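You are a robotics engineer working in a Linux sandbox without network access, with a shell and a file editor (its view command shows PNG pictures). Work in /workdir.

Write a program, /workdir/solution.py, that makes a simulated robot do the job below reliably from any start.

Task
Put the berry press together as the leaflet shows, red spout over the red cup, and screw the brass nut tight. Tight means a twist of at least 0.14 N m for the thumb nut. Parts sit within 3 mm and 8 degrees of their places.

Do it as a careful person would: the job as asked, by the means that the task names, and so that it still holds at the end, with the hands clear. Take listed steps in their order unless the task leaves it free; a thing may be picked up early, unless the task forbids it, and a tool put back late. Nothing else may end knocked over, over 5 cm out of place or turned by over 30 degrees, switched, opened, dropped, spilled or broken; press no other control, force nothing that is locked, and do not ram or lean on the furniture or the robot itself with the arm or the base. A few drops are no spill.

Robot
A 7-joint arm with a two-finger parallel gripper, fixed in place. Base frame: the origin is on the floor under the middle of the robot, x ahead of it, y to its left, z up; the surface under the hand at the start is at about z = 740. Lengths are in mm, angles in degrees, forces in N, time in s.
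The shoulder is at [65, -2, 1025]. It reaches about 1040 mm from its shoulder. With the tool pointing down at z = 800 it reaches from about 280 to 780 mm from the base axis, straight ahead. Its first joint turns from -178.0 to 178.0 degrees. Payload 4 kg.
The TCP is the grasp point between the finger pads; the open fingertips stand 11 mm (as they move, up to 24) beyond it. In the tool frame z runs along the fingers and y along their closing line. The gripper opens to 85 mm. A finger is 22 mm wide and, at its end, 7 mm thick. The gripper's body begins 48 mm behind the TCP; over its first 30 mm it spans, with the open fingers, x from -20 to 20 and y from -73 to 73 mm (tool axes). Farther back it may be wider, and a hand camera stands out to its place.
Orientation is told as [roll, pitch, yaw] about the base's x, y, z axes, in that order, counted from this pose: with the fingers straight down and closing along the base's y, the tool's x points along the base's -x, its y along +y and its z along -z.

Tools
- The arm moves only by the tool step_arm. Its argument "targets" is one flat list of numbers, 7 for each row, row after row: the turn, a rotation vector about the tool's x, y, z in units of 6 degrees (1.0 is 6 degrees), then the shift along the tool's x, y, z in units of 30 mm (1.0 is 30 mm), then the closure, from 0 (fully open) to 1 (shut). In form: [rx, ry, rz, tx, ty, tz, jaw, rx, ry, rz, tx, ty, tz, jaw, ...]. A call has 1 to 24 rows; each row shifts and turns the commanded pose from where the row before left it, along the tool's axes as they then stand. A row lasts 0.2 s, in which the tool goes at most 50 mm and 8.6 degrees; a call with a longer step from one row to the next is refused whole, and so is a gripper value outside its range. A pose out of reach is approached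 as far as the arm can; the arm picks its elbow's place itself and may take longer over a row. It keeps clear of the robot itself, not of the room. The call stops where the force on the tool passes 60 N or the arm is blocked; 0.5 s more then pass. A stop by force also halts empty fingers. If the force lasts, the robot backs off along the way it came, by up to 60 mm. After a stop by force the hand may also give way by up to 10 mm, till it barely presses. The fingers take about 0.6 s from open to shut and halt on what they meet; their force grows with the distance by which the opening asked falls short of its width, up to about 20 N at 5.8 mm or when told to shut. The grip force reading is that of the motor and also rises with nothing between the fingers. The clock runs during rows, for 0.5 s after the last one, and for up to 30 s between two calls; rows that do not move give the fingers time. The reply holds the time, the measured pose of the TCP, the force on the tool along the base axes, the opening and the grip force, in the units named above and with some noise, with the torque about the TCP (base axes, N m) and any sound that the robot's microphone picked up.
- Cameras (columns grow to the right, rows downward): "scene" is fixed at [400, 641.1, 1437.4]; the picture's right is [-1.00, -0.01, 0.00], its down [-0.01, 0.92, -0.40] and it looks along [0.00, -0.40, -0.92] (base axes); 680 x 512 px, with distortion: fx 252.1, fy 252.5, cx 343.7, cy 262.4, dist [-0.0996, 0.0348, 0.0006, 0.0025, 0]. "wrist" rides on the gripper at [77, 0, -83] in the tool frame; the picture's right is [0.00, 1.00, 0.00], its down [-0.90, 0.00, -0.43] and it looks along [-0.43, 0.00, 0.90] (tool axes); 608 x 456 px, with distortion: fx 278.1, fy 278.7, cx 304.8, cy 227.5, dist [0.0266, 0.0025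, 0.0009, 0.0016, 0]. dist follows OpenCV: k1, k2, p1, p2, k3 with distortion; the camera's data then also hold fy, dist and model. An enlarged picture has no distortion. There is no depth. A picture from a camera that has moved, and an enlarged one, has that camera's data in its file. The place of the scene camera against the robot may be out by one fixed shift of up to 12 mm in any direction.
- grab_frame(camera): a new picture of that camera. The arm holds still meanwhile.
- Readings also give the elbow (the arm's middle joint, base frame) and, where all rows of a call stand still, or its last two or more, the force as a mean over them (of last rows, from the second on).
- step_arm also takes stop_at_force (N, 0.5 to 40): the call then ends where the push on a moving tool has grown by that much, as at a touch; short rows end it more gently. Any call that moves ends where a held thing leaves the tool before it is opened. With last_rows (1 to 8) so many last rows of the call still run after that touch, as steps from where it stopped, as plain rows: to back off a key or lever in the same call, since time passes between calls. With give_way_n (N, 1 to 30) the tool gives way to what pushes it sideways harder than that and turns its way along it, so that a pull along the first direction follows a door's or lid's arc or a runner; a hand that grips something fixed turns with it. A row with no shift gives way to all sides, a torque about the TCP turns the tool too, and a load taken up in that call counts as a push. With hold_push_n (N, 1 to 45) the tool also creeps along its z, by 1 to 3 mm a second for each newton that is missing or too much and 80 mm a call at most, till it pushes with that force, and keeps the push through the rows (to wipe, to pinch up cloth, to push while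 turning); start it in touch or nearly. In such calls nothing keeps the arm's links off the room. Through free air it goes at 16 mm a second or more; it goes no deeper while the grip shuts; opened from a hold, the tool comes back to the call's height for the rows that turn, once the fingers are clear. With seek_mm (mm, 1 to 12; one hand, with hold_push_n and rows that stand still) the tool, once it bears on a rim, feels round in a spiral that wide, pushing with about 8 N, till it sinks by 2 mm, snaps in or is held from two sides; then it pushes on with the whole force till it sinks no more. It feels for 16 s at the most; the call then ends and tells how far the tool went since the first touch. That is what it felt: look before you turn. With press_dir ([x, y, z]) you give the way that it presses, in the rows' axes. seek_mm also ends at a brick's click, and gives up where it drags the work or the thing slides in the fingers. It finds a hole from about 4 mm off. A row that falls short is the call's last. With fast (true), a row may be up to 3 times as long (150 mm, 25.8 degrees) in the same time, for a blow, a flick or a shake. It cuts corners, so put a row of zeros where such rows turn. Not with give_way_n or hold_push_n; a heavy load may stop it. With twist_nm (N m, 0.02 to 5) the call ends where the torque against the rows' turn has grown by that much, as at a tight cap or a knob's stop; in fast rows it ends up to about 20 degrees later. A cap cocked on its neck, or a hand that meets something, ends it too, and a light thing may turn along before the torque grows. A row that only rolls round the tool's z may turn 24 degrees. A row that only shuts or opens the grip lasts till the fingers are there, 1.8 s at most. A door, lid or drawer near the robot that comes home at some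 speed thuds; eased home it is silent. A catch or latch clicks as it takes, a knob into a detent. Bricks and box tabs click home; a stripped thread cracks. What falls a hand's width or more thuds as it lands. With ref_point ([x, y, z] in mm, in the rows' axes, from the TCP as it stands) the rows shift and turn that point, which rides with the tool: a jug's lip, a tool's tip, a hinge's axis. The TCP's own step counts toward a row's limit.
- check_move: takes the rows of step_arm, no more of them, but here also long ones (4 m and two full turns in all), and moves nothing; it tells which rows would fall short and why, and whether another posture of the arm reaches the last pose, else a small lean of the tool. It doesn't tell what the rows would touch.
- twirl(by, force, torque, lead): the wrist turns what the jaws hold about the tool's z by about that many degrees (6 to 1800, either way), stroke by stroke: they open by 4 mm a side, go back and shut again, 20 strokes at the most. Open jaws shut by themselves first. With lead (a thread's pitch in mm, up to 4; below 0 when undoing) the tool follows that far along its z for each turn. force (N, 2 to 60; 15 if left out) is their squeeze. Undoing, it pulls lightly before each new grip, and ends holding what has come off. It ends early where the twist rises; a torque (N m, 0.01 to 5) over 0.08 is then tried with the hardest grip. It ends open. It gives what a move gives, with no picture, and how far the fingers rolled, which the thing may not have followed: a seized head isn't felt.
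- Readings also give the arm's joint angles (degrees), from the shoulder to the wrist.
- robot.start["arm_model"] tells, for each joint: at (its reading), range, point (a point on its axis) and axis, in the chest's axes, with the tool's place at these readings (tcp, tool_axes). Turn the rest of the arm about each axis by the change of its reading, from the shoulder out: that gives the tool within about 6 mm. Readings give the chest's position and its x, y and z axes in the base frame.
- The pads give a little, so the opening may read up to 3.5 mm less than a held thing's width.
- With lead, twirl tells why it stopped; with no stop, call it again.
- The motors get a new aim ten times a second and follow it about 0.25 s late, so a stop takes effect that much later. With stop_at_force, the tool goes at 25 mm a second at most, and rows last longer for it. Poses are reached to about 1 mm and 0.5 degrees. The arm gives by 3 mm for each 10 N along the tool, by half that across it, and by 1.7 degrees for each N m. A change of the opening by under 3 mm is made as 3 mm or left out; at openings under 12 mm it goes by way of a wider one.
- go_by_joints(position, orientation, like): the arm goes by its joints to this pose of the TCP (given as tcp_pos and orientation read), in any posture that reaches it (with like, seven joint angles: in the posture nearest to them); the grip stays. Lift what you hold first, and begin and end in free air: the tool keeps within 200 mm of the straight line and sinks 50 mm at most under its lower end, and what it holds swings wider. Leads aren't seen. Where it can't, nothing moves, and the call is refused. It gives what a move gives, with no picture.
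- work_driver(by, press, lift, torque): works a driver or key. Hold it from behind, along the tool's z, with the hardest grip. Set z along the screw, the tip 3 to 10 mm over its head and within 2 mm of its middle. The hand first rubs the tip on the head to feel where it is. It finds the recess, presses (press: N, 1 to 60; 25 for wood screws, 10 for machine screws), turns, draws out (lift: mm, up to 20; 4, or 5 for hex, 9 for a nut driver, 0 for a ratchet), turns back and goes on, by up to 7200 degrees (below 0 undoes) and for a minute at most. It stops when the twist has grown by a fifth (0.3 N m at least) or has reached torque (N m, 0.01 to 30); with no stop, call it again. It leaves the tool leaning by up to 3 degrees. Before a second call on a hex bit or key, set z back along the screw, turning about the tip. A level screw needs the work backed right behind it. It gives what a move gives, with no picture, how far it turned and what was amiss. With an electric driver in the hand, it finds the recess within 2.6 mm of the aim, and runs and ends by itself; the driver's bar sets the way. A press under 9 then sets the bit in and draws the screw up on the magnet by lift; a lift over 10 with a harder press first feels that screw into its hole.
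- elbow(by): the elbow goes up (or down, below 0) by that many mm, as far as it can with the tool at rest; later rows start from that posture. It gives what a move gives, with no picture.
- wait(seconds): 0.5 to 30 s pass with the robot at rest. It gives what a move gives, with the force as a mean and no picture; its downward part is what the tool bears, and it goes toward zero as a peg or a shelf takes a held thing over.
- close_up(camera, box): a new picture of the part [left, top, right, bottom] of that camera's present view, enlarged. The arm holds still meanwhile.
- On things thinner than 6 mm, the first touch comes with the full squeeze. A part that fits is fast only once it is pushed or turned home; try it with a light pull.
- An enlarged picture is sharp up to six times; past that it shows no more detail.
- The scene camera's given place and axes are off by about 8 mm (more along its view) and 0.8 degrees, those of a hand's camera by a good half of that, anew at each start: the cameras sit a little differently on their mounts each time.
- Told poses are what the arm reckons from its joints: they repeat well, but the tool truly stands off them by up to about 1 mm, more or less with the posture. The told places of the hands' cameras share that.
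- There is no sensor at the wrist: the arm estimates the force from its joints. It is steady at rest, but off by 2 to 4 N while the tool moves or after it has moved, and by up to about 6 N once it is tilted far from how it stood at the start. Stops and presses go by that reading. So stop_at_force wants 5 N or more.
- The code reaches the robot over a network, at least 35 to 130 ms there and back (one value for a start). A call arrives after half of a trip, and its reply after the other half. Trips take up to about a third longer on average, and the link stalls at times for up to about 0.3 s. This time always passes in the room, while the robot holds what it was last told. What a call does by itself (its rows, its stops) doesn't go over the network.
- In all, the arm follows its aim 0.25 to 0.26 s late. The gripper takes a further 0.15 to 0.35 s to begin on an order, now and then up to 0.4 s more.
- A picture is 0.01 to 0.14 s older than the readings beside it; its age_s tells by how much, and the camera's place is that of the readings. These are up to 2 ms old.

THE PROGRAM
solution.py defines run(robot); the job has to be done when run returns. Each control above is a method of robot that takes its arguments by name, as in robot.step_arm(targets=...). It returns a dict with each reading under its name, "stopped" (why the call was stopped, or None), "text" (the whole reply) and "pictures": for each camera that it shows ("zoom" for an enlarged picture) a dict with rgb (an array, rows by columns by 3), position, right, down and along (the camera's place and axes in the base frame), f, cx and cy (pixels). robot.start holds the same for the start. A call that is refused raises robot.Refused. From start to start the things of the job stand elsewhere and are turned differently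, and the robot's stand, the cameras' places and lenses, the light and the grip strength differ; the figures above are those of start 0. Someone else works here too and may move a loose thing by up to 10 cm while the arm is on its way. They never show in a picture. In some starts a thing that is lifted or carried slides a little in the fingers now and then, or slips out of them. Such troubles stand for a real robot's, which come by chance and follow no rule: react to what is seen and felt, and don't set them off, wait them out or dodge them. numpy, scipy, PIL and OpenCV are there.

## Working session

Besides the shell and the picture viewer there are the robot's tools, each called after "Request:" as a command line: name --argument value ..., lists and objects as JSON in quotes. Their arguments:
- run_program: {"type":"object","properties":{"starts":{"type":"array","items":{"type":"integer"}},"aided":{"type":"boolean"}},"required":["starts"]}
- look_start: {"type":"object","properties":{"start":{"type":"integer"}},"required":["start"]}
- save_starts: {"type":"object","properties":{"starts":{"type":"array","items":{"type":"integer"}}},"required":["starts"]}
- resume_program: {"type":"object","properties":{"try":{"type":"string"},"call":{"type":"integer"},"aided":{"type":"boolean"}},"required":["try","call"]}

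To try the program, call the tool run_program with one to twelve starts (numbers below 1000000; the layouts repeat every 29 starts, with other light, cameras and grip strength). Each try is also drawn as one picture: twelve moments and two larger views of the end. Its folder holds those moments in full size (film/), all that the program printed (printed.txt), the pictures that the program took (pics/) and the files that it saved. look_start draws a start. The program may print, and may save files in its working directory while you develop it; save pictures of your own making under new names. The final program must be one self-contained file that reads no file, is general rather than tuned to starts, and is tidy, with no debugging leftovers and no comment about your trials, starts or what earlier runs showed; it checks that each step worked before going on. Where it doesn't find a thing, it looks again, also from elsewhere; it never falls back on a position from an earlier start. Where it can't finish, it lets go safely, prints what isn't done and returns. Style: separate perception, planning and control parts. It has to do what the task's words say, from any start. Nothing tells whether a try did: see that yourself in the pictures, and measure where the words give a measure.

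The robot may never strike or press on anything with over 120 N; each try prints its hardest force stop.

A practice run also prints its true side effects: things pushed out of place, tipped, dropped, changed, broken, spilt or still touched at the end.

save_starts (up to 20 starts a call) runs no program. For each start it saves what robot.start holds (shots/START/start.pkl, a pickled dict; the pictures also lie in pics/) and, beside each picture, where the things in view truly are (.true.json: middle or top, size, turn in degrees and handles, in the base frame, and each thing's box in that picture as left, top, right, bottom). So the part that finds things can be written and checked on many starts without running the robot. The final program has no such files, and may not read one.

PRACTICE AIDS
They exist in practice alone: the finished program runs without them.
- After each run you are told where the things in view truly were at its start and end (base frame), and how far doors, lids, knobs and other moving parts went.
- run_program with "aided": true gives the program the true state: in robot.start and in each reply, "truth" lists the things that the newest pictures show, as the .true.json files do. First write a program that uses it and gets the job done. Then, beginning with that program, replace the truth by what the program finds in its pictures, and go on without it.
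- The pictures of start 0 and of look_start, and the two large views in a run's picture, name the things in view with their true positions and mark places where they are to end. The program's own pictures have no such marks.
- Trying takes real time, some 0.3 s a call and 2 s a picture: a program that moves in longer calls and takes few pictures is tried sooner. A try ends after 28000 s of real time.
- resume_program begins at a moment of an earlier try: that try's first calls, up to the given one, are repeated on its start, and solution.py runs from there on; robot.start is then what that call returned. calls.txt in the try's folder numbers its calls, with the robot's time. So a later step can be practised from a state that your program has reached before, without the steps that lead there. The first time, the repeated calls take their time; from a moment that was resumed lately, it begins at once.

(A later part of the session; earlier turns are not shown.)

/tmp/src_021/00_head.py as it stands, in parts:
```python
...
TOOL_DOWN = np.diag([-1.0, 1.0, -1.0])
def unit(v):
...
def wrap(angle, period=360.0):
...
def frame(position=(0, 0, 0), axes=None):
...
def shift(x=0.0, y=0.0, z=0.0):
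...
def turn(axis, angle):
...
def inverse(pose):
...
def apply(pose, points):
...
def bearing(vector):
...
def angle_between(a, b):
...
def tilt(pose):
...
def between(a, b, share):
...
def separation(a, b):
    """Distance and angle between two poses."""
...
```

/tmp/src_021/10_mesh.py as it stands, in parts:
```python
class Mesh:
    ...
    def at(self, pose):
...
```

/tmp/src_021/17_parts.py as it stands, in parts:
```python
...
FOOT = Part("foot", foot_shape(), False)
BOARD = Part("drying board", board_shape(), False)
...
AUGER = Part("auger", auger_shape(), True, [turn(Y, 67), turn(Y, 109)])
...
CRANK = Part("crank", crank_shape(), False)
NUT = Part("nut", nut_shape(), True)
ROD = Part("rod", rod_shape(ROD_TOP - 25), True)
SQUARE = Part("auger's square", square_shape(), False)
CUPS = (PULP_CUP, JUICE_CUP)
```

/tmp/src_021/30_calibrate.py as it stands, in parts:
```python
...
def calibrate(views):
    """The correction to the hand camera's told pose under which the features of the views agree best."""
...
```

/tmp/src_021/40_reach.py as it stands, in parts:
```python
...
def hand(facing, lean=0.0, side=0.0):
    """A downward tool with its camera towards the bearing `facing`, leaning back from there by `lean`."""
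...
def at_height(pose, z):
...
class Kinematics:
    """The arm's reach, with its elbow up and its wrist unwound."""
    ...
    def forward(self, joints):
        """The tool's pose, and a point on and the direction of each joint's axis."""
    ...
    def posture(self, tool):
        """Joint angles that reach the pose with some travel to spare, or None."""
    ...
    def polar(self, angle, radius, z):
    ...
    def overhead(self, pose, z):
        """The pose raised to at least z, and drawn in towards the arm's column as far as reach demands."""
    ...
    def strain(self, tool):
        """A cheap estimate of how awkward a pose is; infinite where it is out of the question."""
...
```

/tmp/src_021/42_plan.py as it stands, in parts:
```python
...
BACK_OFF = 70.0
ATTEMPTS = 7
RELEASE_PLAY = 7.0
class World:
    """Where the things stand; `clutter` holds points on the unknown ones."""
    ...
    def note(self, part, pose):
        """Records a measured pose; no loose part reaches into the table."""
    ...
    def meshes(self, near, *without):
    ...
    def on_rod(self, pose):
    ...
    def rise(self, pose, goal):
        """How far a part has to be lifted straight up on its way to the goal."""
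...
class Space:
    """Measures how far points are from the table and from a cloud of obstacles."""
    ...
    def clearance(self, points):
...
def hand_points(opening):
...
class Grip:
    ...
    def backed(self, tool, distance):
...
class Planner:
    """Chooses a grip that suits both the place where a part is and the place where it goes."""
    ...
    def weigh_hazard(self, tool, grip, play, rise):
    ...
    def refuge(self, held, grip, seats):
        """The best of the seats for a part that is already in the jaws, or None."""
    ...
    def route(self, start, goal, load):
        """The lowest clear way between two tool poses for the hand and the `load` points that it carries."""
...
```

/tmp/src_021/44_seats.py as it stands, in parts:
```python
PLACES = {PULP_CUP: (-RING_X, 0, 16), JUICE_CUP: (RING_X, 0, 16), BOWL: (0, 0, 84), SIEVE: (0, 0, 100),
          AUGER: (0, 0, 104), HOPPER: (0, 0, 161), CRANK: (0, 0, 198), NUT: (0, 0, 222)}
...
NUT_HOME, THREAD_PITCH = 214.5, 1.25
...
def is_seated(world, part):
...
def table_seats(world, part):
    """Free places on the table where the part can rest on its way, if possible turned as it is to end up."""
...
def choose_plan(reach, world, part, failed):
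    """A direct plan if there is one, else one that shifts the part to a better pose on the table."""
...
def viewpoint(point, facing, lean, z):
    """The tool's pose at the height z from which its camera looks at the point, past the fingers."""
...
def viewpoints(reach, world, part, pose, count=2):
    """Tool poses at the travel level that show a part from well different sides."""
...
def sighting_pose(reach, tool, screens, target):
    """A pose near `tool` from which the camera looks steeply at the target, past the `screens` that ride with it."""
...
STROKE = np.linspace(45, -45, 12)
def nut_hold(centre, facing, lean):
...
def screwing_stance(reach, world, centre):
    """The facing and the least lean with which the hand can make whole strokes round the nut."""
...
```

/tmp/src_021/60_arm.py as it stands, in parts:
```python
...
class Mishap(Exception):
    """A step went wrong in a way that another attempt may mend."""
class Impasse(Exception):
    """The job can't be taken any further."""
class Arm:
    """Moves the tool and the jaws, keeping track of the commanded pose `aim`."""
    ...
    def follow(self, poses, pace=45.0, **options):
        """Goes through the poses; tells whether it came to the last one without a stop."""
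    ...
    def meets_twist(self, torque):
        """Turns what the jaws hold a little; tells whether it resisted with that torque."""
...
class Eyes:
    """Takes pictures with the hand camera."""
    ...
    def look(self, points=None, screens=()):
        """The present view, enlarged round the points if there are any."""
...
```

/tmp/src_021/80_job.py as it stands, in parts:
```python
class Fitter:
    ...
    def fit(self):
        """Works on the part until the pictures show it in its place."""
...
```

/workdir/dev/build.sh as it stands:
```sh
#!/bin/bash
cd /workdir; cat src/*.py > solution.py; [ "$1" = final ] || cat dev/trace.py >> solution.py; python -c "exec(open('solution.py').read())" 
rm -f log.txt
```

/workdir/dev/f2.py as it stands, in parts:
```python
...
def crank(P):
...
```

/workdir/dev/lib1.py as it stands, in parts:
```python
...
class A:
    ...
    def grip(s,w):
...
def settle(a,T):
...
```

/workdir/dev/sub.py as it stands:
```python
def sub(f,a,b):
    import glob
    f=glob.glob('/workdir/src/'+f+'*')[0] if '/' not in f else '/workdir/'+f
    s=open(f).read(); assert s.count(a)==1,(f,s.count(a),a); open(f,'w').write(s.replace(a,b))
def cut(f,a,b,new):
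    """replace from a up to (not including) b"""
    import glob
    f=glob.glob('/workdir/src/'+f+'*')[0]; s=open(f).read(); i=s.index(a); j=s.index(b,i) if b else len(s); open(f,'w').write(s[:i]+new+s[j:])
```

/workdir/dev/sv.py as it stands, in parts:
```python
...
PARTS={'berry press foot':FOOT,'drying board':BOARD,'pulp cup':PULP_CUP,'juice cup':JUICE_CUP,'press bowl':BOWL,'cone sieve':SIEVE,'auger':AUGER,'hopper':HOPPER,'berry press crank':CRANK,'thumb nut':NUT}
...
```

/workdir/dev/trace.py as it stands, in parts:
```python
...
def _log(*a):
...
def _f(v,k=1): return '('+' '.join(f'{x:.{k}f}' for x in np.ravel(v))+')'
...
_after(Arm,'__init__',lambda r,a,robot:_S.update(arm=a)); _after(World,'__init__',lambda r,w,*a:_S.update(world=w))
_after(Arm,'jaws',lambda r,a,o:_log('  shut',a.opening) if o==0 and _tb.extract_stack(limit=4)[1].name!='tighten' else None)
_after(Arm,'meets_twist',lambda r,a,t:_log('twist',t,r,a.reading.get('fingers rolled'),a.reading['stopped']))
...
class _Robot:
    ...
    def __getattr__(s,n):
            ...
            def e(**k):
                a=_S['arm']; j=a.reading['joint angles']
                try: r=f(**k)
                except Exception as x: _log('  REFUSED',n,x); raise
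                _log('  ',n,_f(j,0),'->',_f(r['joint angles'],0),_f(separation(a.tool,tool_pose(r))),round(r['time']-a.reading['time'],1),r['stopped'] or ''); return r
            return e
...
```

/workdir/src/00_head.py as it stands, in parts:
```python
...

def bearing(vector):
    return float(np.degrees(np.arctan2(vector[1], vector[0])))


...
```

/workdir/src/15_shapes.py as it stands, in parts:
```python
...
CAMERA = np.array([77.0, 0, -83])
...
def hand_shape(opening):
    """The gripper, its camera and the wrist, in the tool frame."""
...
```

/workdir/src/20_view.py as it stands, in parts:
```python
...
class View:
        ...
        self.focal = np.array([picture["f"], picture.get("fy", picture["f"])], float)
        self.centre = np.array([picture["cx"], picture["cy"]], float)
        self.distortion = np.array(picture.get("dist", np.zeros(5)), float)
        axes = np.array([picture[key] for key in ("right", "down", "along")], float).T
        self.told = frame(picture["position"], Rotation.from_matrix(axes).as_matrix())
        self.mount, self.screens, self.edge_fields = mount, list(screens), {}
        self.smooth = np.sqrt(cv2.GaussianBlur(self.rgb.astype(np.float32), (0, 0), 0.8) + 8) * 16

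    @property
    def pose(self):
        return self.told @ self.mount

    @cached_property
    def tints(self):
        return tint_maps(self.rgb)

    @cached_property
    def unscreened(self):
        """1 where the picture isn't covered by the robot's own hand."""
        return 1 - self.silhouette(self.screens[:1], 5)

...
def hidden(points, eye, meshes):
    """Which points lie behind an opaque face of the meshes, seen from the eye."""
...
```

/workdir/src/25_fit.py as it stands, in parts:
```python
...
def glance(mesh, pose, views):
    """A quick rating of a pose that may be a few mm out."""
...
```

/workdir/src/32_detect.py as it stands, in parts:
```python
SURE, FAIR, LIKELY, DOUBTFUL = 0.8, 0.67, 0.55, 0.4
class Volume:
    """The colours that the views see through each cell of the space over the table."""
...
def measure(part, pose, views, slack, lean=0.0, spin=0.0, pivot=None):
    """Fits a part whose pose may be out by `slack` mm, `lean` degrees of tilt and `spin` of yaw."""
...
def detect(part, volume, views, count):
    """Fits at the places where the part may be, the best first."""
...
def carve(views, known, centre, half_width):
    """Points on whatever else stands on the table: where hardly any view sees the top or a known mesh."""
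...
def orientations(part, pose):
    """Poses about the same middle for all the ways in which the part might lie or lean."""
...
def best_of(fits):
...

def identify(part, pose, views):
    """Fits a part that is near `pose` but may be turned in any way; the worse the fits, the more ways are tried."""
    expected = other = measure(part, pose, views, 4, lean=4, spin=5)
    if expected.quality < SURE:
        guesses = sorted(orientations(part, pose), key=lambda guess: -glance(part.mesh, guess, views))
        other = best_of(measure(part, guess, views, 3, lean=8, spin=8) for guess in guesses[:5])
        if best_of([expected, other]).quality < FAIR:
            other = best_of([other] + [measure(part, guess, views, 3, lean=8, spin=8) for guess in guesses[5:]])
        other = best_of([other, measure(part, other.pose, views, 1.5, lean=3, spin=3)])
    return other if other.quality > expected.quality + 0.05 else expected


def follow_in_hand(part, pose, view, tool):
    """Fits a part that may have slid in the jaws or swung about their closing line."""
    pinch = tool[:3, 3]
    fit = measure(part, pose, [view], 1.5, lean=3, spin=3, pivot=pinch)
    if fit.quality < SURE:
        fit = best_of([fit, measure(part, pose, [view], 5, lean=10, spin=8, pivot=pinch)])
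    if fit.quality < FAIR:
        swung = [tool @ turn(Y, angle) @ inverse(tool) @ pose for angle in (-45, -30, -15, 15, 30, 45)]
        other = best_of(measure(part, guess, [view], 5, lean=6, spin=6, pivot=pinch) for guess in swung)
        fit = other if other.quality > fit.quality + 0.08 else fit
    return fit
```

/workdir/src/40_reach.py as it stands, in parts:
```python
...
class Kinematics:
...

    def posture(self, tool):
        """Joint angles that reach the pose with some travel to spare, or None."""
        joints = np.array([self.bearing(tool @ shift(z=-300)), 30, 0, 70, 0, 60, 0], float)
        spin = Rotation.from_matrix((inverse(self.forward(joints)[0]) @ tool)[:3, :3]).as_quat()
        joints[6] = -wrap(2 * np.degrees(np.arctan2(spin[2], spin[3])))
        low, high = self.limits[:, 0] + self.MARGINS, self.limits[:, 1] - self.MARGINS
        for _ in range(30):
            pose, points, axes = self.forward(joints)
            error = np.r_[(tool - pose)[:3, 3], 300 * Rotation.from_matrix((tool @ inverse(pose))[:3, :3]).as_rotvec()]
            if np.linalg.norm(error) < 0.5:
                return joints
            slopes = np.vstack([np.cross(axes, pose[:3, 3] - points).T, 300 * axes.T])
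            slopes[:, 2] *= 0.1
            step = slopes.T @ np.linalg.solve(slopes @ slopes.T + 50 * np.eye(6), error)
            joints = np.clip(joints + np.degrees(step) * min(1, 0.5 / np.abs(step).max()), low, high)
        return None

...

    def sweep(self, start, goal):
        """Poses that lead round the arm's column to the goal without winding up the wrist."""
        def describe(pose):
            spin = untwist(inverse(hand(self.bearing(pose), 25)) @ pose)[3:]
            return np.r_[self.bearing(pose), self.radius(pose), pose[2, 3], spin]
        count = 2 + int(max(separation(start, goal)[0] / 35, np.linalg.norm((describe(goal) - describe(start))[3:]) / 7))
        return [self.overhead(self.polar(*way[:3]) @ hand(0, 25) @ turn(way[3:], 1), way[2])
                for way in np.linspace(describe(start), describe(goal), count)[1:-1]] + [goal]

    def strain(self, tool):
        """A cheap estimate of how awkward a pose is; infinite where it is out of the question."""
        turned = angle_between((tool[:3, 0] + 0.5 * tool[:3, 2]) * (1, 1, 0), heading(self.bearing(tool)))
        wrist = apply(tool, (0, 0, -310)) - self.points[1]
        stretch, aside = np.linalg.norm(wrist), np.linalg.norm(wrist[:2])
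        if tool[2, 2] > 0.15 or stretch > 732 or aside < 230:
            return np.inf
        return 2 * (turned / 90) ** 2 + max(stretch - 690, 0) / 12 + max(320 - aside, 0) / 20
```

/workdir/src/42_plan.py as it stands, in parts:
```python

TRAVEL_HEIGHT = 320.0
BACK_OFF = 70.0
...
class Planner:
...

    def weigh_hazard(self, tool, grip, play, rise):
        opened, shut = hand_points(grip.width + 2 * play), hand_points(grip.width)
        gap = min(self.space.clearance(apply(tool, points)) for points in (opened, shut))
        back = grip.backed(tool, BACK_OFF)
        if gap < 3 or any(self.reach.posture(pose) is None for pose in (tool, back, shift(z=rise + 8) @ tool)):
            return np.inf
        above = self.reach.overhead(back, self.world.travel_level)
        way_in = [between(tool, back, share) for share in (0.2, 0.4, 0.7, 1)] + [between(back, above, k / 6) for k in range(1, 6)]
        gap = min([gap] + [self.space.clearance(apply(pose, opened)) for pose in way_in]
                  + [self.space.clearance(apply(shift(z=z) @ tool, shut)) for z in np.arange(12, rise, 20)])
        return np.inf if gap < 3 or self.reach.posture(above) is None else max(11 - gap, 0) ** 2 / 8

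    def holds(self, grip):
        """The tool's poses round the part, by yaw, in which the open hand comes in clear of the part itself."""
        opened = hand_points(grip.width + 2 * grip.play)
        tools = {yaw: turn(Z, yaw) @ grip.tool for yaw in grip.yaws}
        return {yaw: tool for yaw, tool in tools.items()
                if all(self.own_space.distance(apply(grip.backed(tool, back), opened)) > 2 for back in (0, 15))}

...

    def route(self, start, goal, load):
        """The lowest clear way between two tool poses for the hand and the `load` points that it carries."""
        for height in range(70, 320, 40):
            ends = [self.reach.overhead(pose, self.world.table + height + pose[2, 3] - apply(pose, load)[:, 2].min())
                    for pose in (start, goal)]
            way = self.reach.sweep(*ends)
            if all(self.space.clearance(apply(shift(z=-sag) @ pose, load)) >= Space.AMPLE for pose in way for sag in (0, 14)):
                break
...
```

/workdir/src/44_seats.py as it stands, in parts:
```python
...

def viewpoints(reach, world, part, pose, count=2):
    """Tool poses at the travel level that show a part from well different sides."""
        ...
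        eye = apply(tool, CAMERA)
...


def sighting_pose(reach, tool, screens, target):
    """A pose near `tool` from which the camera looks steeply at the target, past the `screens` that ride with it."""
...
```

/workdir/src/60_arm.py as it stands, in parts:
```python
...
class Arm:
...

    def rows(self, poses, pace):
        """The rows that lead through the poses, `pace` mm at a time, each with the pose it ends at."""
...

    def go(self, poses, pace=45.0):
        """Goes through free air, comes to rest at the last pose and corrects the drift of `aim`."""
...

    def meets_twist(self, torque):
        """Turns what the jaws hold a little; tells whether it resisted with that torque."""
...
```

```bash
cd /workdir && python - <<'E'
exec(open('/workdir/dev/sub.py').read())
cut('32','def identify','def follow_in_hand','''def identify(part, pose, views, gap):
    """Fits a part that is near `pose` but may be turned in any way; the worse the fits, the more ways are tried.

    `gap` tells how far points are from anything that could bear them: a part neither floats nor readily overturns."""
    def belief(fit):
        return fit.quality - tilt(fit.pose) / 3600 - max(gap(apply(fit.pose, part.points)) - 5, 0) / 60

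    expected = other = measure(part, pose, views, 4, lean=4, spin=5)
    if belief(expected) < SURE:
        guesses = sorted(orientations(part, pose), key=lambda guess: -glance(part.mesh, guess, views))
        fits = [measure(part, guess, views, 3, lean=8, spin=8) for guess in guesses[:5]]
        if max(map(belief, [expected, *fits])) < FAIR:
            fits += [measure(part, guess, views, 3, lean=8, spin=8) for guess in guesses[5:]]
        other = max(fits, key=belief)
        other = max(other, measure(part, other.pose, views, 1.5, lean=3, spin=3), key=belief)
    return other if belief(other) > belief(expected) + 0.04 else expected


''')
# --- reach
cut('40','    def posture','    def bearing','''    def posture(self, tool, joints=None):
        """Joint angles that reach the pose with some travel to spare, or None.

        They are the plain ones, or else those into which the arm comes from `joints`."""
        swivel = 0.1 if joints is None else 1.0
        if joints is None:
            joints = np.array([self.bearing(tool @ shift(z=-300)), 30, 0, 70, 0, 60, 0], float)
            spin = Rotation.from_matrix((inverse(self.forward(joints)[0]) @ tool)[:3, :3]).as_quat()
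            joints[6] = -wrap(2 * np.degrees(np.arctan2(spin[2], spin[3])))
        low, high = self.limits[:, 0] + self.MARGINS, self.limits[:, 1] - self.MARGINS
        for _ in range(30):
            pose, points, axes = self.forward(joints)
            error = np.r_[(tool - pose)[:3, 3], 300 * Rotation.from_matrix((tool @ inverse(pose))[:3, :3]).as_rotvec()]
            if np.linalg.norm(error) < 0.5:
                return joints
            slopes = np.vstack([np.cross(axes, pose[:3, 3] - points).T, 300 * axes.T])
            slopes[:, 2] *= swivel
            step = slopes.T @ np.linalg.solve(slopes @ slopes.T + 50 * np.eye(6), error)
            step[2] *= swivel
            joints = np.clip(joints + np.degrees(step) * min(1, 0.5 / np.abs(step).max()), low, high)
        return None

    def track(self, poses, joints=None):
        """The joint angles after following the poses in turn, or None if the arm gets stuck on the way."""
        for pose in poses:
            joints = self.posture(pose, joints)
            if joints is None:
                break
        return joints

    def swing(self, start, goal):
        """The tool's poses on the even move of the joints between two postures."""
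        return [self.forward(joints)[0] for joints in np.linspace(start, goal, int(np.abs(goal - start).max() / 2.5) + 2)]

''')
cut('40','    def sweep','    def strain','')
sub('40','''        return 2 * (turned / 90) ** 2 + max(stretch - 690, 0) / 12 + max(320 - aside, 0) / 20''',
'''        return 2 * (turned / 90) ** 2 + max(stretch - 690, 0) / 12 + max(320 - aside, 0) / 20''')
# --- plan
sub('42','TRAVEL_HEIGHT = 320.0','TRAVEL_HEIGHT = 330.0')
cut('42','    def weigh_hazard','    def holds','''    def weigh_hazard(self, tool, grip, play, rise):
        opened, shut = hand_points(grip.width + 2 * play), hand_points(grip.width)
        gap = min(self.space.clearance(apply(tool, points)) for points in (opened, shut))
        if gap < 3 or self.reach.posture(tool) is None:
            return np.inf
        back = grip.backed(tool, BACK_OFF)
        above = self.reach.overhead(back, self.world.travel_level)
        way_in = [between(above, back, k / 6) for k in range(6)] + [between(back, tool, share) for share in (0, 0.3, 0.6, 0.8)]
        way_up = [shift(z=z) @ tool for z in np.arange(12, rise + 28, 20)]
        gap = min([gap] + [self.space.clearance(apply(pose, opened)) for pose in way_in]
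                  + [self.space.clearance(apply(pose, shut)) for pose in way_up[:-1]])
        if gap < 3 or self.reach.track([*way_in, tool, *way_up]) is None:
            return np.inf
        return max(11 - gap, 0) ** 2 / 8

''')
cut('42','    def route',None,'''    def route(self, start, joints, goal, load):
        """The lowest poses over start and goal between which the arm swings the `load` points clear of all else."""
        for height in range(70, 320, 30):
            up, over = (self.reach.overhead(pose, self.world.table + height + pose[2, 3] - apply(pose, load)[:, 2].min())
                        for pose in (start, goal))
            postures = self.reach.track([between(start, up, k / 6) for k in range(7)], joints), self.reach.posture(over)
            if all(posture is not None for posture in postures) and all(
                    self.space.clearance(apply(shift(z=-sag) @ pose, load)) >= Space.AMPLE
                    for pose in self.reach.swing(*postures) for sag in (0, 8)):
                break
        return up, over
''')
cut('44','def viewpoints','def sighting_pose','''def viewpoints(reach, world, part, pose):
    """Tool poses at the travel level that show a part, each from a side well different from those before."""
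    middle, points = apply(pose, part.middle), apply(pose, part.points[::len(part.points) // 60 + 1])
    screens, space, rated, sights = world.meshes(pose, part), Space(world.clutter, -np.inf), [], []
    for facing, lean in itertools.product(range(-90, 91, 30), (0, 20, 32, 44)):
        tool = viewpoint(middle, reach.bearing(pose) + facing, lean, world.travel_level)
        eye = apply(tool, CAMERA)
        if reach.strain(tool) < np.inf and reach.posture(tool) is not None:
            blocked = hidden(points, eye, screens).mean() + (space.distance(np.linspace(middle, eye, 25)[2:]) < 8)
            rated.append((reach.strain(tool) + 8 * blocked + abs(lean - 38) / 20, tool, eye - middle))
    while rated:
        rated.sort(key=lambda option: option[0] + sum(max(38 - angle_between(option[2], other), 0) / 3 for other in sights))
        _, tool, sight = rated.pop(0)
        sights.append(sight)
        yield tool


''')
# --- arm
cut('60','    def go(self','    def meets_twist','''    def settle(self):
        """Corrects the drift of `aim`, with the tool at rest in free air."""
        distance, angle = separation(self.aim, self.tool)
        self.aim = between(self.aim, self.tool, 0.9 if distance > 1.5 or angle > 0.8 else 0.35)

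    def go(self, poses, pace=45.0):
        """Goes through free air along straight lines and comes to rest at the last pose."""
        if not self.follow([*poses, poses[-1], poses[-1]], pace):
            raise Mishap(f"the arm stopped short: {self.reading['stopped'] or 'out of reach'}")
        self.settle()

    def swing(self, goal):
        """Goes by the joints, through free air, into the plain posture at the goal."""
        like = self.reach.posture(goal)
        if like is None:
            raise Mishap("the arm can't reach there")
        angles = Rotation.from_matrix(goal[:3, :3] @ TOOL_DOWN).as_euler("xyz", degrees=True)
        try:
            self.reading = self.robot.go_by_joints(position=goal[:3, 3].tolist(), orientation=angles.tolist(), like=like.tolist())
        except self.robot.Refused as refusal:
            raise Mishap("the arm finds no way there") from refusal
        self.aim = self.tool
        if self.reading["stopped"]:
            raise Mishap(f"the arm stopped short: {self.reading['stopped']}")

    def transit(self, up, over, goal, pace=45.0):
        """Rises to `up`, swings to `over` and comes down to the goal."""
        if separation(self.aim, up)[0] > 5:
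            self.go([up], pace)
        self.swing(over)
        if separation(over, goal)[0] > 1:
            self.go([goal], pace)

    def feel(self, goal, force=8.0):
        """Goes gently towards the goal; tells whether it got there. A true touch stops it twice at one place."""
        for attempt in range(6):
            start, way = self.aim, (goal - self.aim)[:3, 3]
            if self.follow([goal], 10, stop_at_force=force):
                return True
            if "row's line" in (self.reading["stopped"] or ""):
                share = np.clip((self.tool - start)[:3, 3] @ way / (way @ way + 1e-6), -1, 1)
                self.aim = frame(start[:3, 3] + share * way, self.tool[:3, :3])
            if attempt and separation(start, self.aim)[0] < 1.5:
                break
        return False

    def jaws(self, opening):
        self.closure = float(np.clip(1 - opening / 85, 0, 1))
        self.reading = self.robot.step_arm(targets=[0.0] * 6 + [self.closure])

''')
sub('60','''    def rows(self, poses''','''    @property
    def joints(self):
        return np.array(self.reading["joint angles"], float)

    def rows(self, poses''')
E
grep -h "stopped in row" runs/021_start0/log.txt | head -2; python - <<'E'
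import glob,re
for f in glob.glob('/workdir/runs/0[01]*/printed.txt'):
    for l in open(f):
        if "row's line" in l: print(l[:600]); raise SystemExit
E
```

```text
[406]   follow False {'stop_at_force': 8.0} off(0.6 0.3 12.6) 0.4deg at (453 526 946) F (-0.5 1.6 -0.2) w 22.0 (45 37 -15 80 17 40 -15) stopped in row 12: the force on the tool changed by as much as was asked; the commanded pose now lies on the r []
down err [  0.    0.  116.5] 0.54 [483.3, 502.4, 1021.0] F [-1.7, -1.3, 2.9] M [-0.01, -0.07, -0.31] w 5.6 18.2 [33, 28, -24, 91, 24, 25, -16] ["stopped in row 7: the force on the tool changed by as much as was asked; the commanded pose now lies on the row's line, as far along as the tool got"]
```

```bash
cd /workdir && python - <<'E'
exec(open('/workdir/dev/sub.py').read())
cut('60','    def transit','    def feel','''    def transit(self, up, over, goal, opening=None):
        """Rises to `up`, sets the jaws there, swings to `over` and comes down to the goal."""
        if separation(self.aim, up)[0] > 5:
            self.go([up])
        if opening is not None and abs(opening - self.opening) > 2:
            self.jaws(opening)
        self.swing(over)
        self.go([goal])

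''')
E
cat > src/70_scout.py <<'E'


# ======================================================================================
# The job
# ======================================================================================

class Scout:
    """Moves the camera about to find and measure things, and keeps the world up to date."""

    STATIONS = ((32, 690, 40, 18), (18, 600, -75, 35), (0, 700, 0, 14), (-18, 560, 75, 35),
                (-30, 640, -45, 15), (-33, 420, 15, 30), (0, 420, 0, 30), (33, 470, 0, 30))

    def __init__(self, arm, world):
        self.arm, self.reach, self.world, self.eyes = arm, arm.reach, world, Eyes(arm)
        self.sightings = {}

    def travel(self, goal, opening=85):
        """Takes the empty hand up, round and down to the goal."""
        up, over = (self.reach.overhead(pose, self.world.travel_level) for pose in (self.arm.aim, goal))
        self.arm.transit(up, over, goal, opening)

    def tour(self, stations):
        """Pauses at each of the stations that the arm can get to."""
        for station in stations:
            with suppress(Mishap):
                self.travel(self.reach.overhead(station, 0))
                yield station

    def wide_views(self, stations):
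        return (self.eyes.look() for _ in self.tour(stations))

    def find_foot(self):
        """A rough pose of the press's foot, from a pan across the table."""
        level, start, fits = self.world.travel_level + 20, self.reach.bearing(self.arm.tool), []
        stations = [self.reach.polar(np.clip(start + aside, -110, 110), 480, level) @ hand(0, 30) for aside in (0, 45, -45, -90, 90)]
        for view in self.wide_views(stations):
            centre = self.reach.polar(self.reach.bearing(view.pose), 650, self.world.table)[:3, 3]
            fits += detect(FOOT, Volume([view], centre, 420), [view], 2)
            if any(fit.quality > LIKELY for fit in fits):
                break
        if not fits:
            raise Impasse("the press's foot is nowhere to be seen")
        return best_of(fits).pose

    def survey(self, foot):
        """Looks at the table round the foot from all sides and notes the loose parts and what else stands there."""
        middle, world = self.reach.bearing(foot), self.world
        views = list(self.wide_views(self.reach.polar(middle + aside, radius, world.travel_level) @ hand(facing, lean)
                                     for aside, radius, facing, lean in self.STATIONS))
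        if len(views) < 3:
            raise Impasse("the arm can't move over the table")
        if not world.poses:
            self.eyes.mount[:] = calibrate(views)
        centre = self.reach.polar(middle, self.reach.radius(foot) - 80, world.table)[:3, 3]
        volume = Volume(views, centre, 520)
        for part in (FOOT, BOARD, *PLACES):
            if part not in world.fitted:
                self.sightings[part] = fits = detect(part, volume, views, 6)
                if fits and (part is not BOARD or fits[0].quality > LIKELY):
                    world.note(part, fits[0].pose)
        world.poses.setdefault(FOOT, foot)
        clutter = carve(views, [part.mesh.at(pose) for part, pose in world.poses.items()], centre, 520)
        world.clutter = clutter[np.any(np.abs(apply(inverse(world.poses[FOOT]), clutter)[:, :2]) > (160, 90), axis=1)]

    def close_view(self, part, pose, margin=6.0):
        outline = apply(pose, part.middle + (part.points - part.middle) * (1 + margin / part.radius))
        return self.eyes.look(outline, self.world.meshes(pose, part))

    def close_views(self, part, pose, stations):
        """Enlarged pictures, from the next two stations, of the place where a part is expected."""
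        views = [self.close_view(part, pose, 15) for _ in itertools.islice(self.tour(stations), 2)]
        if not views:
            raise Mishap(f"the camera can't get a view of the {part.name}")
        return views

    def guesses(self, part):
        """Where the part may be: its last known pose, then what wider and wider searches turn up."""
        if part in self.world.poses:
            last = self.world.poses[part]
            yield last
            ground = at_height(last, self.world.table)
            views = list(itertools.islice(self.wide_views(viewpoints(self.reach, self.world, part, ground)), 3))
            yield from [fit.pose for fit in detect(part, Volume(views, ground[:3, 3], 240), views, 4)[:2]]
        self.survey(self.world.poses[FOOT])
        yield from [fit.pose for fit in self.sightings[part][:3]]

    def inspect(self, part, guess):
        """The best fit of the part near the guess; a middling one is checked from two more sides."""
        stations, gap = viewpoints(self.reach, self.world, part, guess), self.world.space(part).clearance
        views = self.close_views(part, guess, stations)
        fit = identify(part, guess, views, gap)
        if DOUBTFUL < fit.quality < FAIR:
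            fit = identify(part, fit.pose, views + self.close_views(part, fit.pose, stations), gap)
        return fit

    def locate(self, part):
        """Finds the part and measures its pose."""
        self.world.fitted.discard(part)
        for guess in self.guesses(part):
            with suppress(Mishap):
                fit = self.inspect(part, guess)
                if fit.quality > LIKELY:
                    self.world.note(part, fit.pose)
                    return
        raise Impasse(f"the {part.name} is nowhere to be seen")

    def locate_foot(self):
        """Measures the foot; if it has been moved, what stands on it went along, but the cups need a new look."""
        world, before = self.world, self.world.poses[FOOT]
        self.locate(FOOT)
        world.table, move = world.poses[FOOT][2, 3], world.poses[FOOT] @ inverse(before)
        world.poses.update({part: move @ world.poses[part] for part in world.fitted})
        world.fitted.add(FOOT)
        if separation(before, world.poses[FOOT])[0] > 4:
            world.fitted -= set(CUPS)

    def locate_square(self):
        """Measures how the square end of the fitted auger is turned."""
        auger = self.world.poses[AUGER]
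        views = self.close_views(SQUARE, auger, viewpoints(self.reach, self.world, SQUARE, auger))
        fits = [measure(SQUARE, auger @ turn(Z, yaw), views, 1.0, spin=6) for yaw in range(0, 90, 15)]
        self.world.poses[SQUARE] = max(fits, key=lambda fit: fit.score).pose
E
cat > src/80_job.py <<'E'


class Fitter:
    """Picks up one part and puts it into its seat."""

    NUDGES = ((0, 0, 0), (0, 0, 0), (1.2, 0, 3), (-1.2, 0, -3), (0, 1.2, 3), (0, -1.2, -3))

    def __init__(self, scout, part):
        self.scout, self.arm, self.reach, self.world, self.part = scout, scout.arm, scout.reach, scout.world, part
        self.plan, self.held, self.origin, self.failed = None, None, None, []
        self.seat_in_doubt = self.seat_rechecked = False

    def fit(self):
        """Works on the part until the pictures show it in its place."""
        trouble = "it wouldn't stay in its place"
        for _ in range(ATTEMPTS):
            try:
                self.scout.locate(self.part)
                if self.seat_in_doubt and not is_seated(self.world, self.part):
                    self.scout.locate_foot()
                    self.seat_in_doubt, self.seat_rechecked = False, True
                if is_seated(self.world, self.part):
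                    self.world.fitted.add(self.part)
                    return
                if self.part is CRANK and not self.world.on_rod(self.world.poses[CRANK]):
                    self.scout.locate_square()
                self.plan = choose_plan(self.reach, self.world, self.part, self.failed)
                if self.plan is None:
                    raise Mishap("there is no safe way to take hold of it")
                self.pick_up()
                self.put_down(self.carry(self.plan.seat), self.plan.drop)
            except Mishap as mishap:
                trouble = mishap
                self.recover()
        raise Impasse(f"the {self.part.name} could not be fitted: {trouble}")

    def pick_up(self):
        """Closes in on the part, looking on the way whether it is still there, and lifts it."""
        grip, pose = self.plan.grip, self.world.poses[self.part]
        self.failed.append(pose @ inverse(self.plan.held))
        self.scout.travel(grip.backed(pose @ inverse(self.plan.held), BACK_OFF), grip.width + 2 * grip.play)
        for back in (BACK_OFF, 28):
            self.arm.go([grip.backed(pose @ inverse(self.plan.held), back)], 15)
            fit = measure(self.part, pose, [self.scout.close_view(self.part, pose)], (1.5, 1.5, 0), spin=1.5)
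            if fit.quality < DOUBTFUL or separation(fit.pose, pose)[0] > 4:
                self.failed.pop()
                self.arm.go([grip.backed(pose @ inverse(self.plan.held), BACK_OFF)], 15)
                raise Mishap("it is no longer where it was")
            pose = fit.pose
        if not self.arm.feel(pose @ inverse(self.plan.held), 9):
            self.arm.follow([grip.backed(self.arm.aim, BACK_OFF)], 10)
            raise Mishap("the hand met something on its way")
        self.arm.jaws(0)
        if abs(self.arm.opening - grip.width) > 6:
            self.let_go()
            raise Mishap("the jaws didn't close on it as planned")
        self.held, self.origin = inverse(self.arm.tool) @ pose, pose
        if pose[2, 3] < self.world.table + 5:
            self.world.vacated.append(apply(pose, self.part.middle))
        self.arm.go([shift(z=self.world.rise(pose, self.plan.seat.pose)) @ self.arm.aim], 8)
        self.watch()
        self.failed.pop()

    def watch(self):
        """Measures the part in the jaws and returns its pose."""
        pose = self.arm.tool @ self.held
        fit = follow_in_hand(self.part, pose, self.scout.close_view(self.part, pose, 10), self.arm.tool)
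        if fit.quality < DOUBTFUL or not self.is_holding():
            raise Mishap("it isn't in the jaws as it should be")
        self.held = inverse(self.arm.tool) @ fit.pose
        return fit.pose

    def is_holding(self):
        return self.held is not None and self.arm.opening > self.plan.grip.width / 2

    def hold_at(self, pose):
        """The tool's pose that puts the held part at this pose."""
        return pose @ inverse(self.held)

    def bring(self, goal):
        """Takes the tool to the goal by a way on which the held part clears everything."""
        load = np.vstack([apply(self.held, self.part.points), hand_points(self.plan.grip.width)])
        self.arm.transit(*Planner(self.reach, self.world, self.part).route(self.arm.aim, self.arm.joints, goal, load), goal)

    def carry(self, seat):
        """Brings the part over its seat; returns the seat as it is seen from there."""
        over, threads = shift(z=seat.entry) @ seat.pose, self.world.on_rod(seat.pose)
        if threads and self.world.on_rod(self.origin):
            start = self.arm.aim @ self.held
            self.arm.go([self.hold_at(between(start, over, k / 12)) for k in range(1, 13)])
            return seat
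        goal = shift(z=10) @ self.hold_at(over)
        landmark, pose = (SQUARE, self.world.poses[SQUARE]) if self.part is CRANK else (ROD, self.world.poses[FOOT])
        screens = [hand_shape(self.arm.opening)[0], self.part.mesh.at(self.held)]
        station = sighting_pose(self.reach, goal, screens, apply(pose, landmark.middle)) if threads else None
        self.bring(goal if station is None else station)
        self.seat_in_doubt = bool(seat.gates)
        if station is not None:
            seat = replace(seat, pose=self.sight(landmark, pose) @ seat.pose)
        self.watch()
        self.arm.go([shift(z=10 + seat.entry) @ self.hold_at(seat.pose)], 20)
        return seat

    def sight(self, landmark, pose):
        """The small move of the seat that a close look at the rod's tip or the auger's square calls for."""
        screens = [self.part.mesh.at(self.arm.tool @ self.held)] + self.world.meshes(pose, self.part, FOOT, SQUARE)
        view = self.scout.eyes.look(apply(pose, landmark.points), [] if landmark is SQUARE else screens)
        fit = measure(landmark, pose, [view], (1.2, 1.2, 0), spin=1.5)
        if fit.score > LIKELY and separation(fit.pose, pose)[0] < 3.5:
            return fit.pose @ inverse(pose)
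        if not self.seat_rechecked:
            raise Mishap(f"the {landmark.name} isn't where it was")
        return np.eye(4)

    def put_down(self, seat, drop):
        """Lowers the part past the heights at which it may catch, then into its seat, and lets go."""
        def lower(pose, height):
            self.arm.feel(self.hold_at(shift(z=height) @ pose))
            return self.watch()[2, 3] < pose[2, 3] + height + 3.2

        for gate in seat.gates:
            for x, y, yaw in self.NUDGES:
                lower(seat.pose, gate + 6)
                if lower(seat.pose @ shift(x, y) @ turn(Z, 0 if self.part.is_round else yaw), max(gate - 8, drop)):
                    break
            else:
                self.failed.append(self.arm.aim)
                raise Mishap("it catches on the way into its place")
        self.arm.feel(self.hold_at(shift(z=drop - 1) @ seat.pose))
        self.world.note(self.part, seat.pose)
        self.let_go()

    def let_go(self):
        grip = self.plan.grip
        self.held = None
        self.arm.jaws(grip.width + 2 * RELEASE_PLAY)
        self.arm.go([grip.backed(self.arm.aim, BACK_OFF)], 12)

    def recover(self):
        """Frees the hand after a mishap: a part still in the jaws is set down, a lost one is expected below them."""
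        if self.held is None:
            return
        self.arm.jaws(0)
        pose = self.arm.tool @ self.held
        with suppress(Mishap):
            if self.is_holding():
                self.world.note(self.part, pose)
                self.set_aside()
            else:
                over_seat = np.linalg.norm((pose - self.plan.seat.pose)[:2, 3]) < 8
                self.world.note(self.part, self.plan.seat.pose if over_seat else at_height(pose, self.world.table - 200))
        with suppress(Mishap):
            self.let_go()

    def set_aside(self):
        """Lowers the held part onto a free place on the table, or else onto the place that it came from."""
        seat = Planner(self.reach, self.world, self.part).refuge(self.held, self.plan.grip, table_seats(self.world, self.part))
        pose = self.origin if seat is None else seat.pose
        if self.world.on_rod(self.arm.aim @ self.held):
            self.arm.go([shift(z=self.world.rise(self.arm.aim @ self.held, pose) + 10) @ self.arm.aim], 8)
        if not self.world.on_rod(pose):
            self.bring(shift(z=50) @ self.hold_at(pose))
        self.arm.feel(shift(z=-4) @ self.hold_at(pose))
        self.world.note(self.part, pose)


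def screw_down(scout, torque):
    """Screws the nut down in quarter turns about the rod; tells whether it then resists with that torque."""
    arm, world, opening = scout.arm, scout.world, 29 + 2 * RELEASE_PLAY
    height = (inverse(world.poses[FOOT]) @ world.poses[NUT])[2, 3]
    centre, travel = apply(world.poses[NUT], (0, 0, 11.5)), max(height - NUT_HOME, 0)
    stance = screwing_stance(scout.reach, world, centre)
    if stance is None:
        raise Impasse("the hand can't turn the nut where the press stands")
    facing, lean = stance
    scout.travel(nut_hold(centre, facing, lean) @ shift(z=-BACK_OFF), opening)
    try:
        if not arm.feel(nut_hold(centre, facing, lean)):
            raise Mishap("the hand met something on its way to the nut")
        for stroke in range(int(4 * travel / THREAD_PITCH) + 6):
            level = centre - Z * min(stroke * THREAD_PITCH / 4, travel)
            arc = [nut_hold(level, facing + angle, lean) for angle in STROKE]
            arm.go(arc[::-1] if stroke else arc[5::-1])
            arm.jaws(0)
            arm.follow(arc[1:])
            arm.jaws(opening)
        arm.go(arc[:5:-1])
        return arm.meets_twist(torque)
    finally:
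        arm.jaws(opening)
        arm.go([arm.aim @ shift(z=-BACK_OFF)], 12)


def tighten(scout):
    """Turns the nut until it resists and the pictures show it down on the crank."""
    world = scout.world
    for torque in (0.22, 0.22, 0.22, 0.2, 0.18, 0.17):
        resists = False
        with suppress(Mishap):
            resists = screw_down(scout, torque)
        scout.locate(NUT)
        if not world.on_rod(world.poses[NUT]):
            Fitter(scout, NUT).fit()
            continue
        world.fitted.add(NUT)
        if resists and (inverse(world.poses[FOOT]) @ world.poses[NUT])[2, 3] < NUT_HOME + 1.5:
            return
    raise Impasse("the nut did not come tight")


def run(robot):
    arm, world = Arm(robot), World(740.0)
    scout = Scout(arm, world)
    try:
        scout.survey(scout.find_foot())
        scout.locate_foot()
        for part in list(PLACES) * 2:
            if part not in world.fitted:
                Fitter(scout, part).fit()
        tighten(scout)
        print("The press is put together and its nut is tight.")
    except (Impasse, robot.Refused) as trouble:
        arm.follow([at_height(arm.aim, max(arm.aim[2, 3], world.travel_level))])
        missing = [part.name for part in PLACES if part not in world.fitted]
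        print(f"Not done: {trouble}. Still to fit: {', '.join(missing) or 'nothing'}; the nut is not known to be tight.")
E
python - <<'E'
exec(open('/workdir/dev/sub.py').read())
sub('dev/trace.py',"_log('  ',n,_f(j,0),'->'","(n=='elbow' or r['stopped'] or np.abs(np.array(r['joint angles'])-k['like']).max()>20 or abs(j[2])>25 or abs(j[4])>110) and _log('  ',n,_f(j,0),'->'")
sub('dev/trace.py',"_log('  REFUSED',n,x)","_log('  REFUSED',n,x,_f(j,0),_f(k.get('like',0),0))")
sub('dev/trace.py',"name!='tighten'","name!='screw_down'")
E
cat > dev/p3.py <<'E'
# sink and swing statistics of joint moves between survey stations and viewpoints
exec(open('/workdir/dev/sv.py').read())
ST=((32, 690, 40, 18), (18, 600, -75, 35), (0, 700, 0, 14), (-18, 560, 75, 35),(-30, 640, -45, 15), (-33, 420, 15, 30), (0, 420, 0, 30), (33, 470, 0, 30))
for s in (0,4,11):
    W,C=pickle.load(open(f'/workdir/dev/world{s}.pkl','rb')); K=Kinematics(pickle.load(open(f'/workdir/shots/{s}/start.pkl','rb')))
    w=World(740); w.poses={p:W[p.name] for p in PARTS.values()}; w.clutter=C
    m=K.bearing(w.poses[FOOT]); P=[K.overhead(K.polar(m+a,r,w.travel_level)@hand(f,l),0) for a,r,f,l in ST]
    for p in PLACES: P+=list(itertools.islice(viewpoints(K,w,p,w.poses[p]),2))
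    o=[]
    for a,b in zip(P,P[1:]):
        ja,jb=K.posture(a),K.posture(b); sw=K.swing(ja,jb); low=min(apply(T,hand_points(85))[:,2].min() for T in sw)-740
        u=unit((b-a)[:3,3]); dev=max(np.linalg.norm(np.cross((T-a)[:3,3],u)) for T in sw)
        o.append(f'{min(T[2,3] for T in sw)-w.travel_level:.0f}/{dev:.0f}')
    print(s,' '.join(o))
E
dev/build.sh; export OMP_NUM_THREADS=1; python dev/p3.py; (python dev/p1.py 0 1 2 3 4 5 & python dev/p1.py 6 7 8 9 11 12; wait)
```

```text
0 -27/28 -15/17 -14/20 -26/27 -0/18 -2/15 0/19 -6/6 -39/42 -20/25 -21/21 -55/60 -22/24 0/7 -56/60 -34/96 -41/44 -43/43 -25/29 -0/21 -51/54 -33/33 -27/27
4 -28/28 -15/17 -14/20 -26/27 -0/18 -2/15 0/19 -12/15 -56/60 -19/23 -27/27 -49/55 -21/23 -17/18 -25/30 -0/69 -51/56 -51/54 -25/31 -0/21 -51/52 -31/36 -39/40
11 -28/28 -15/17 -14/20 -26/27 -0/18 -2/15 0/19 -1/37 -27/27 -4/11 -38/40 -52/72 -21/34 0/31 -56/60 -3/75 -39/43 -48/51 -25/30 -0/25 -59/66 -20/24 -21/22
0 10 pulp  c0 -6/20>-41/20 | juice c1 -41/20>35/20 | bowl c3 29/40>-30/40 | sieve c8 -4/40>-15/40 d8 | auger c2 -3/25>-3/25 | hoppe c0 41/37>22/37 | crank c8 17/20>58/20 | nut c0 -4/8>-3/8 6
6 11 pulp  c1 -2/20>-49/20 | juice c0 21/20>28/20 | bowl c20 -52/40>66/40 d4 | sieve c8 2/40>-23/40 d8 | auger c11 -177/65>20/55 | hoppe c0 -36/37>-5/37 | crank c5 -18/0>-56/0 S1 | nut c9 -92/8>4/8 0
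1 7 pulp  c0 3/20>-44/20 | juice c0 7/20>32/20 | bowl c3 26/40>-49/40 | sieve c8 -2/40>-18/40 d8 | auger c2 -22/25>-6/25 | hoppe c1 -59/37>-16/37 | crank c8 -2/20>-6/20 S2 | nut c0 0/8>-6/8 12
7 7 pulp  c1 -6/20>-47/20 | juice c0 -7/20>29/20 | bowl c6 -71/40>48/40 S4 | sieve c8 40/40>-21/40 d8 | auger c2 37/25>-9/25 | hoppe c0 -27/37>-19/37 | crank c8 111/0>-69/0 | nut c0 -6/8>6/8 0
2 9 pulp  c6 -46/50>-51/50 | juice c1 -53/20>27/20 | bowl c6 61/40>-103/40 | sieve c8 9/40>22/40 d8 | auger c2 -43/25>3/25 | hoppe c0 -13/37>-21/37 | crank c6 70/0>3/0 S1 | nut c0 -7/8>3/8 0
8 10 pulp  c1 16/20>-45/20 | juice c0 6/20>31/20 | bowl c2 8/40>12/40 | sieve c8 -1/40>-19/40 d8 | auger c18 -57/27>54/82 d8 | hoppe c0 -10/37>-33/37 | crank c8 47/20>-37/20 S1 | nut c0 -4/8>-7/8 12
3 7 pulp  c1 -7/20>-48/20 | juice c0 -5/20>28/20 | bowl c3 39/40>-38/40 | sieve c8 4/40>-23/40 d8 | auger c3 50/25>5/25 | hoppe c0 -57/37>-21/37 | crank c6 2/0>4/0 S1 | nut c1 -48/8>4/8 6
9 7 pulp  c0 -0/20>18/20 | juice c2 5/5>31/5 | bowl c4 -55/40>57/40 | sieve c8 -3/40>-2/40 d8 | auger c3 -55/25>-6/25 | hoppe c0 -35/37>-15/37 | crank c5 -42/0>9/0 S1 | nut c1 -60/8>-6/8 0
4 6 pulp  c1 -7/20>-49/20 | juice c0 6/20>26/20 | bowl c2 -30/40>22/40 | sieve c8 4/40>21/40 d8 | auger c2 35/25>3/25 | hoppe c0 44/37>29/37 | crank c8 -50/20>-27/20 S1 | nut c2 44/18>3/18 18
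11 8 pulp  c1 0/20>-47/20 | juice c0 -1/20>27/20 | bowl c2 -9/40>8/40 | sieve c8 5/40>-23/40 d8 | auger c2 2/25>5/25 | hoppe c0 35/37>31/37 | crank c8 56/20>-26/20 S1 | nut c2 -16/18>5/18 18
5 10 pulp  c1 21/20>-59/20 | juice c0 -19/20>16/20 | bowl c2 4/40>-3/40 | sieve c8 -4/40>11/40 d8 | auger c2 -26/25>8/25 | hoppe c0 46/37>18/37 | crank c7 -9/20>53/20 | nut c7 34/8>-7/8 6
12 8 pulp  c1 -4/20>-63/20 | juice c0 5/20>12/20 | bowl c4 -55/40>38/40 | sieve c8 6/40>8/40 d8 | auger c3 -49/25>4/25 | hoppe c0 29/37>14/37 | crank c9 -2/10>-71/10 S1 | nut c0 3/8>4/8 6
```

```bash
cd /workdir && python - <<'E'
exec(open('/workdir/dev/sub.py').read())
cut('60','    def swing','    def transit','''    def swing(self, goal, split=True):
        """Goes by the joints into the plain posture at the goal, in two legs if the tool would sink far on the way."""
        like, level = self.reach.posture(goal), min(self.aim[2, 3], goal[2, 3])
        if like is None:
            raise Mishap("the arm can't reach there")
        lowest = min(self.reach.swing(self.joints, like), key=lambda pose: pose[2, 3])
        if split and lowest[2, 3] < level - 32 and self.reach.posture(self.reach.overhead(lowest, level)) is not None:
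            self.swing(self.reach.overhead(lowest, level), split=False)
        angles = Rotation.from_matrix(goal[:3, :3] @ TOOL_DOWN).as_euler("xyz", degrees=True)
        try:
            self.reading = self.robot.go_by_joints(position=goal[:3, 3].tolist(), orientation=angles.tolist(), like=like.tolist())
        except self.robot.Refused as refusal:
            raise Mishap("the arm finds no way there") from refusal
        self.aim = self.tool
        if self.reading["stopped"]:
            raise Mishap(f"the arm stopped short: {self.reading['stopped']}")

''')
E
dev/build.sh
```

```text
(no output)
```

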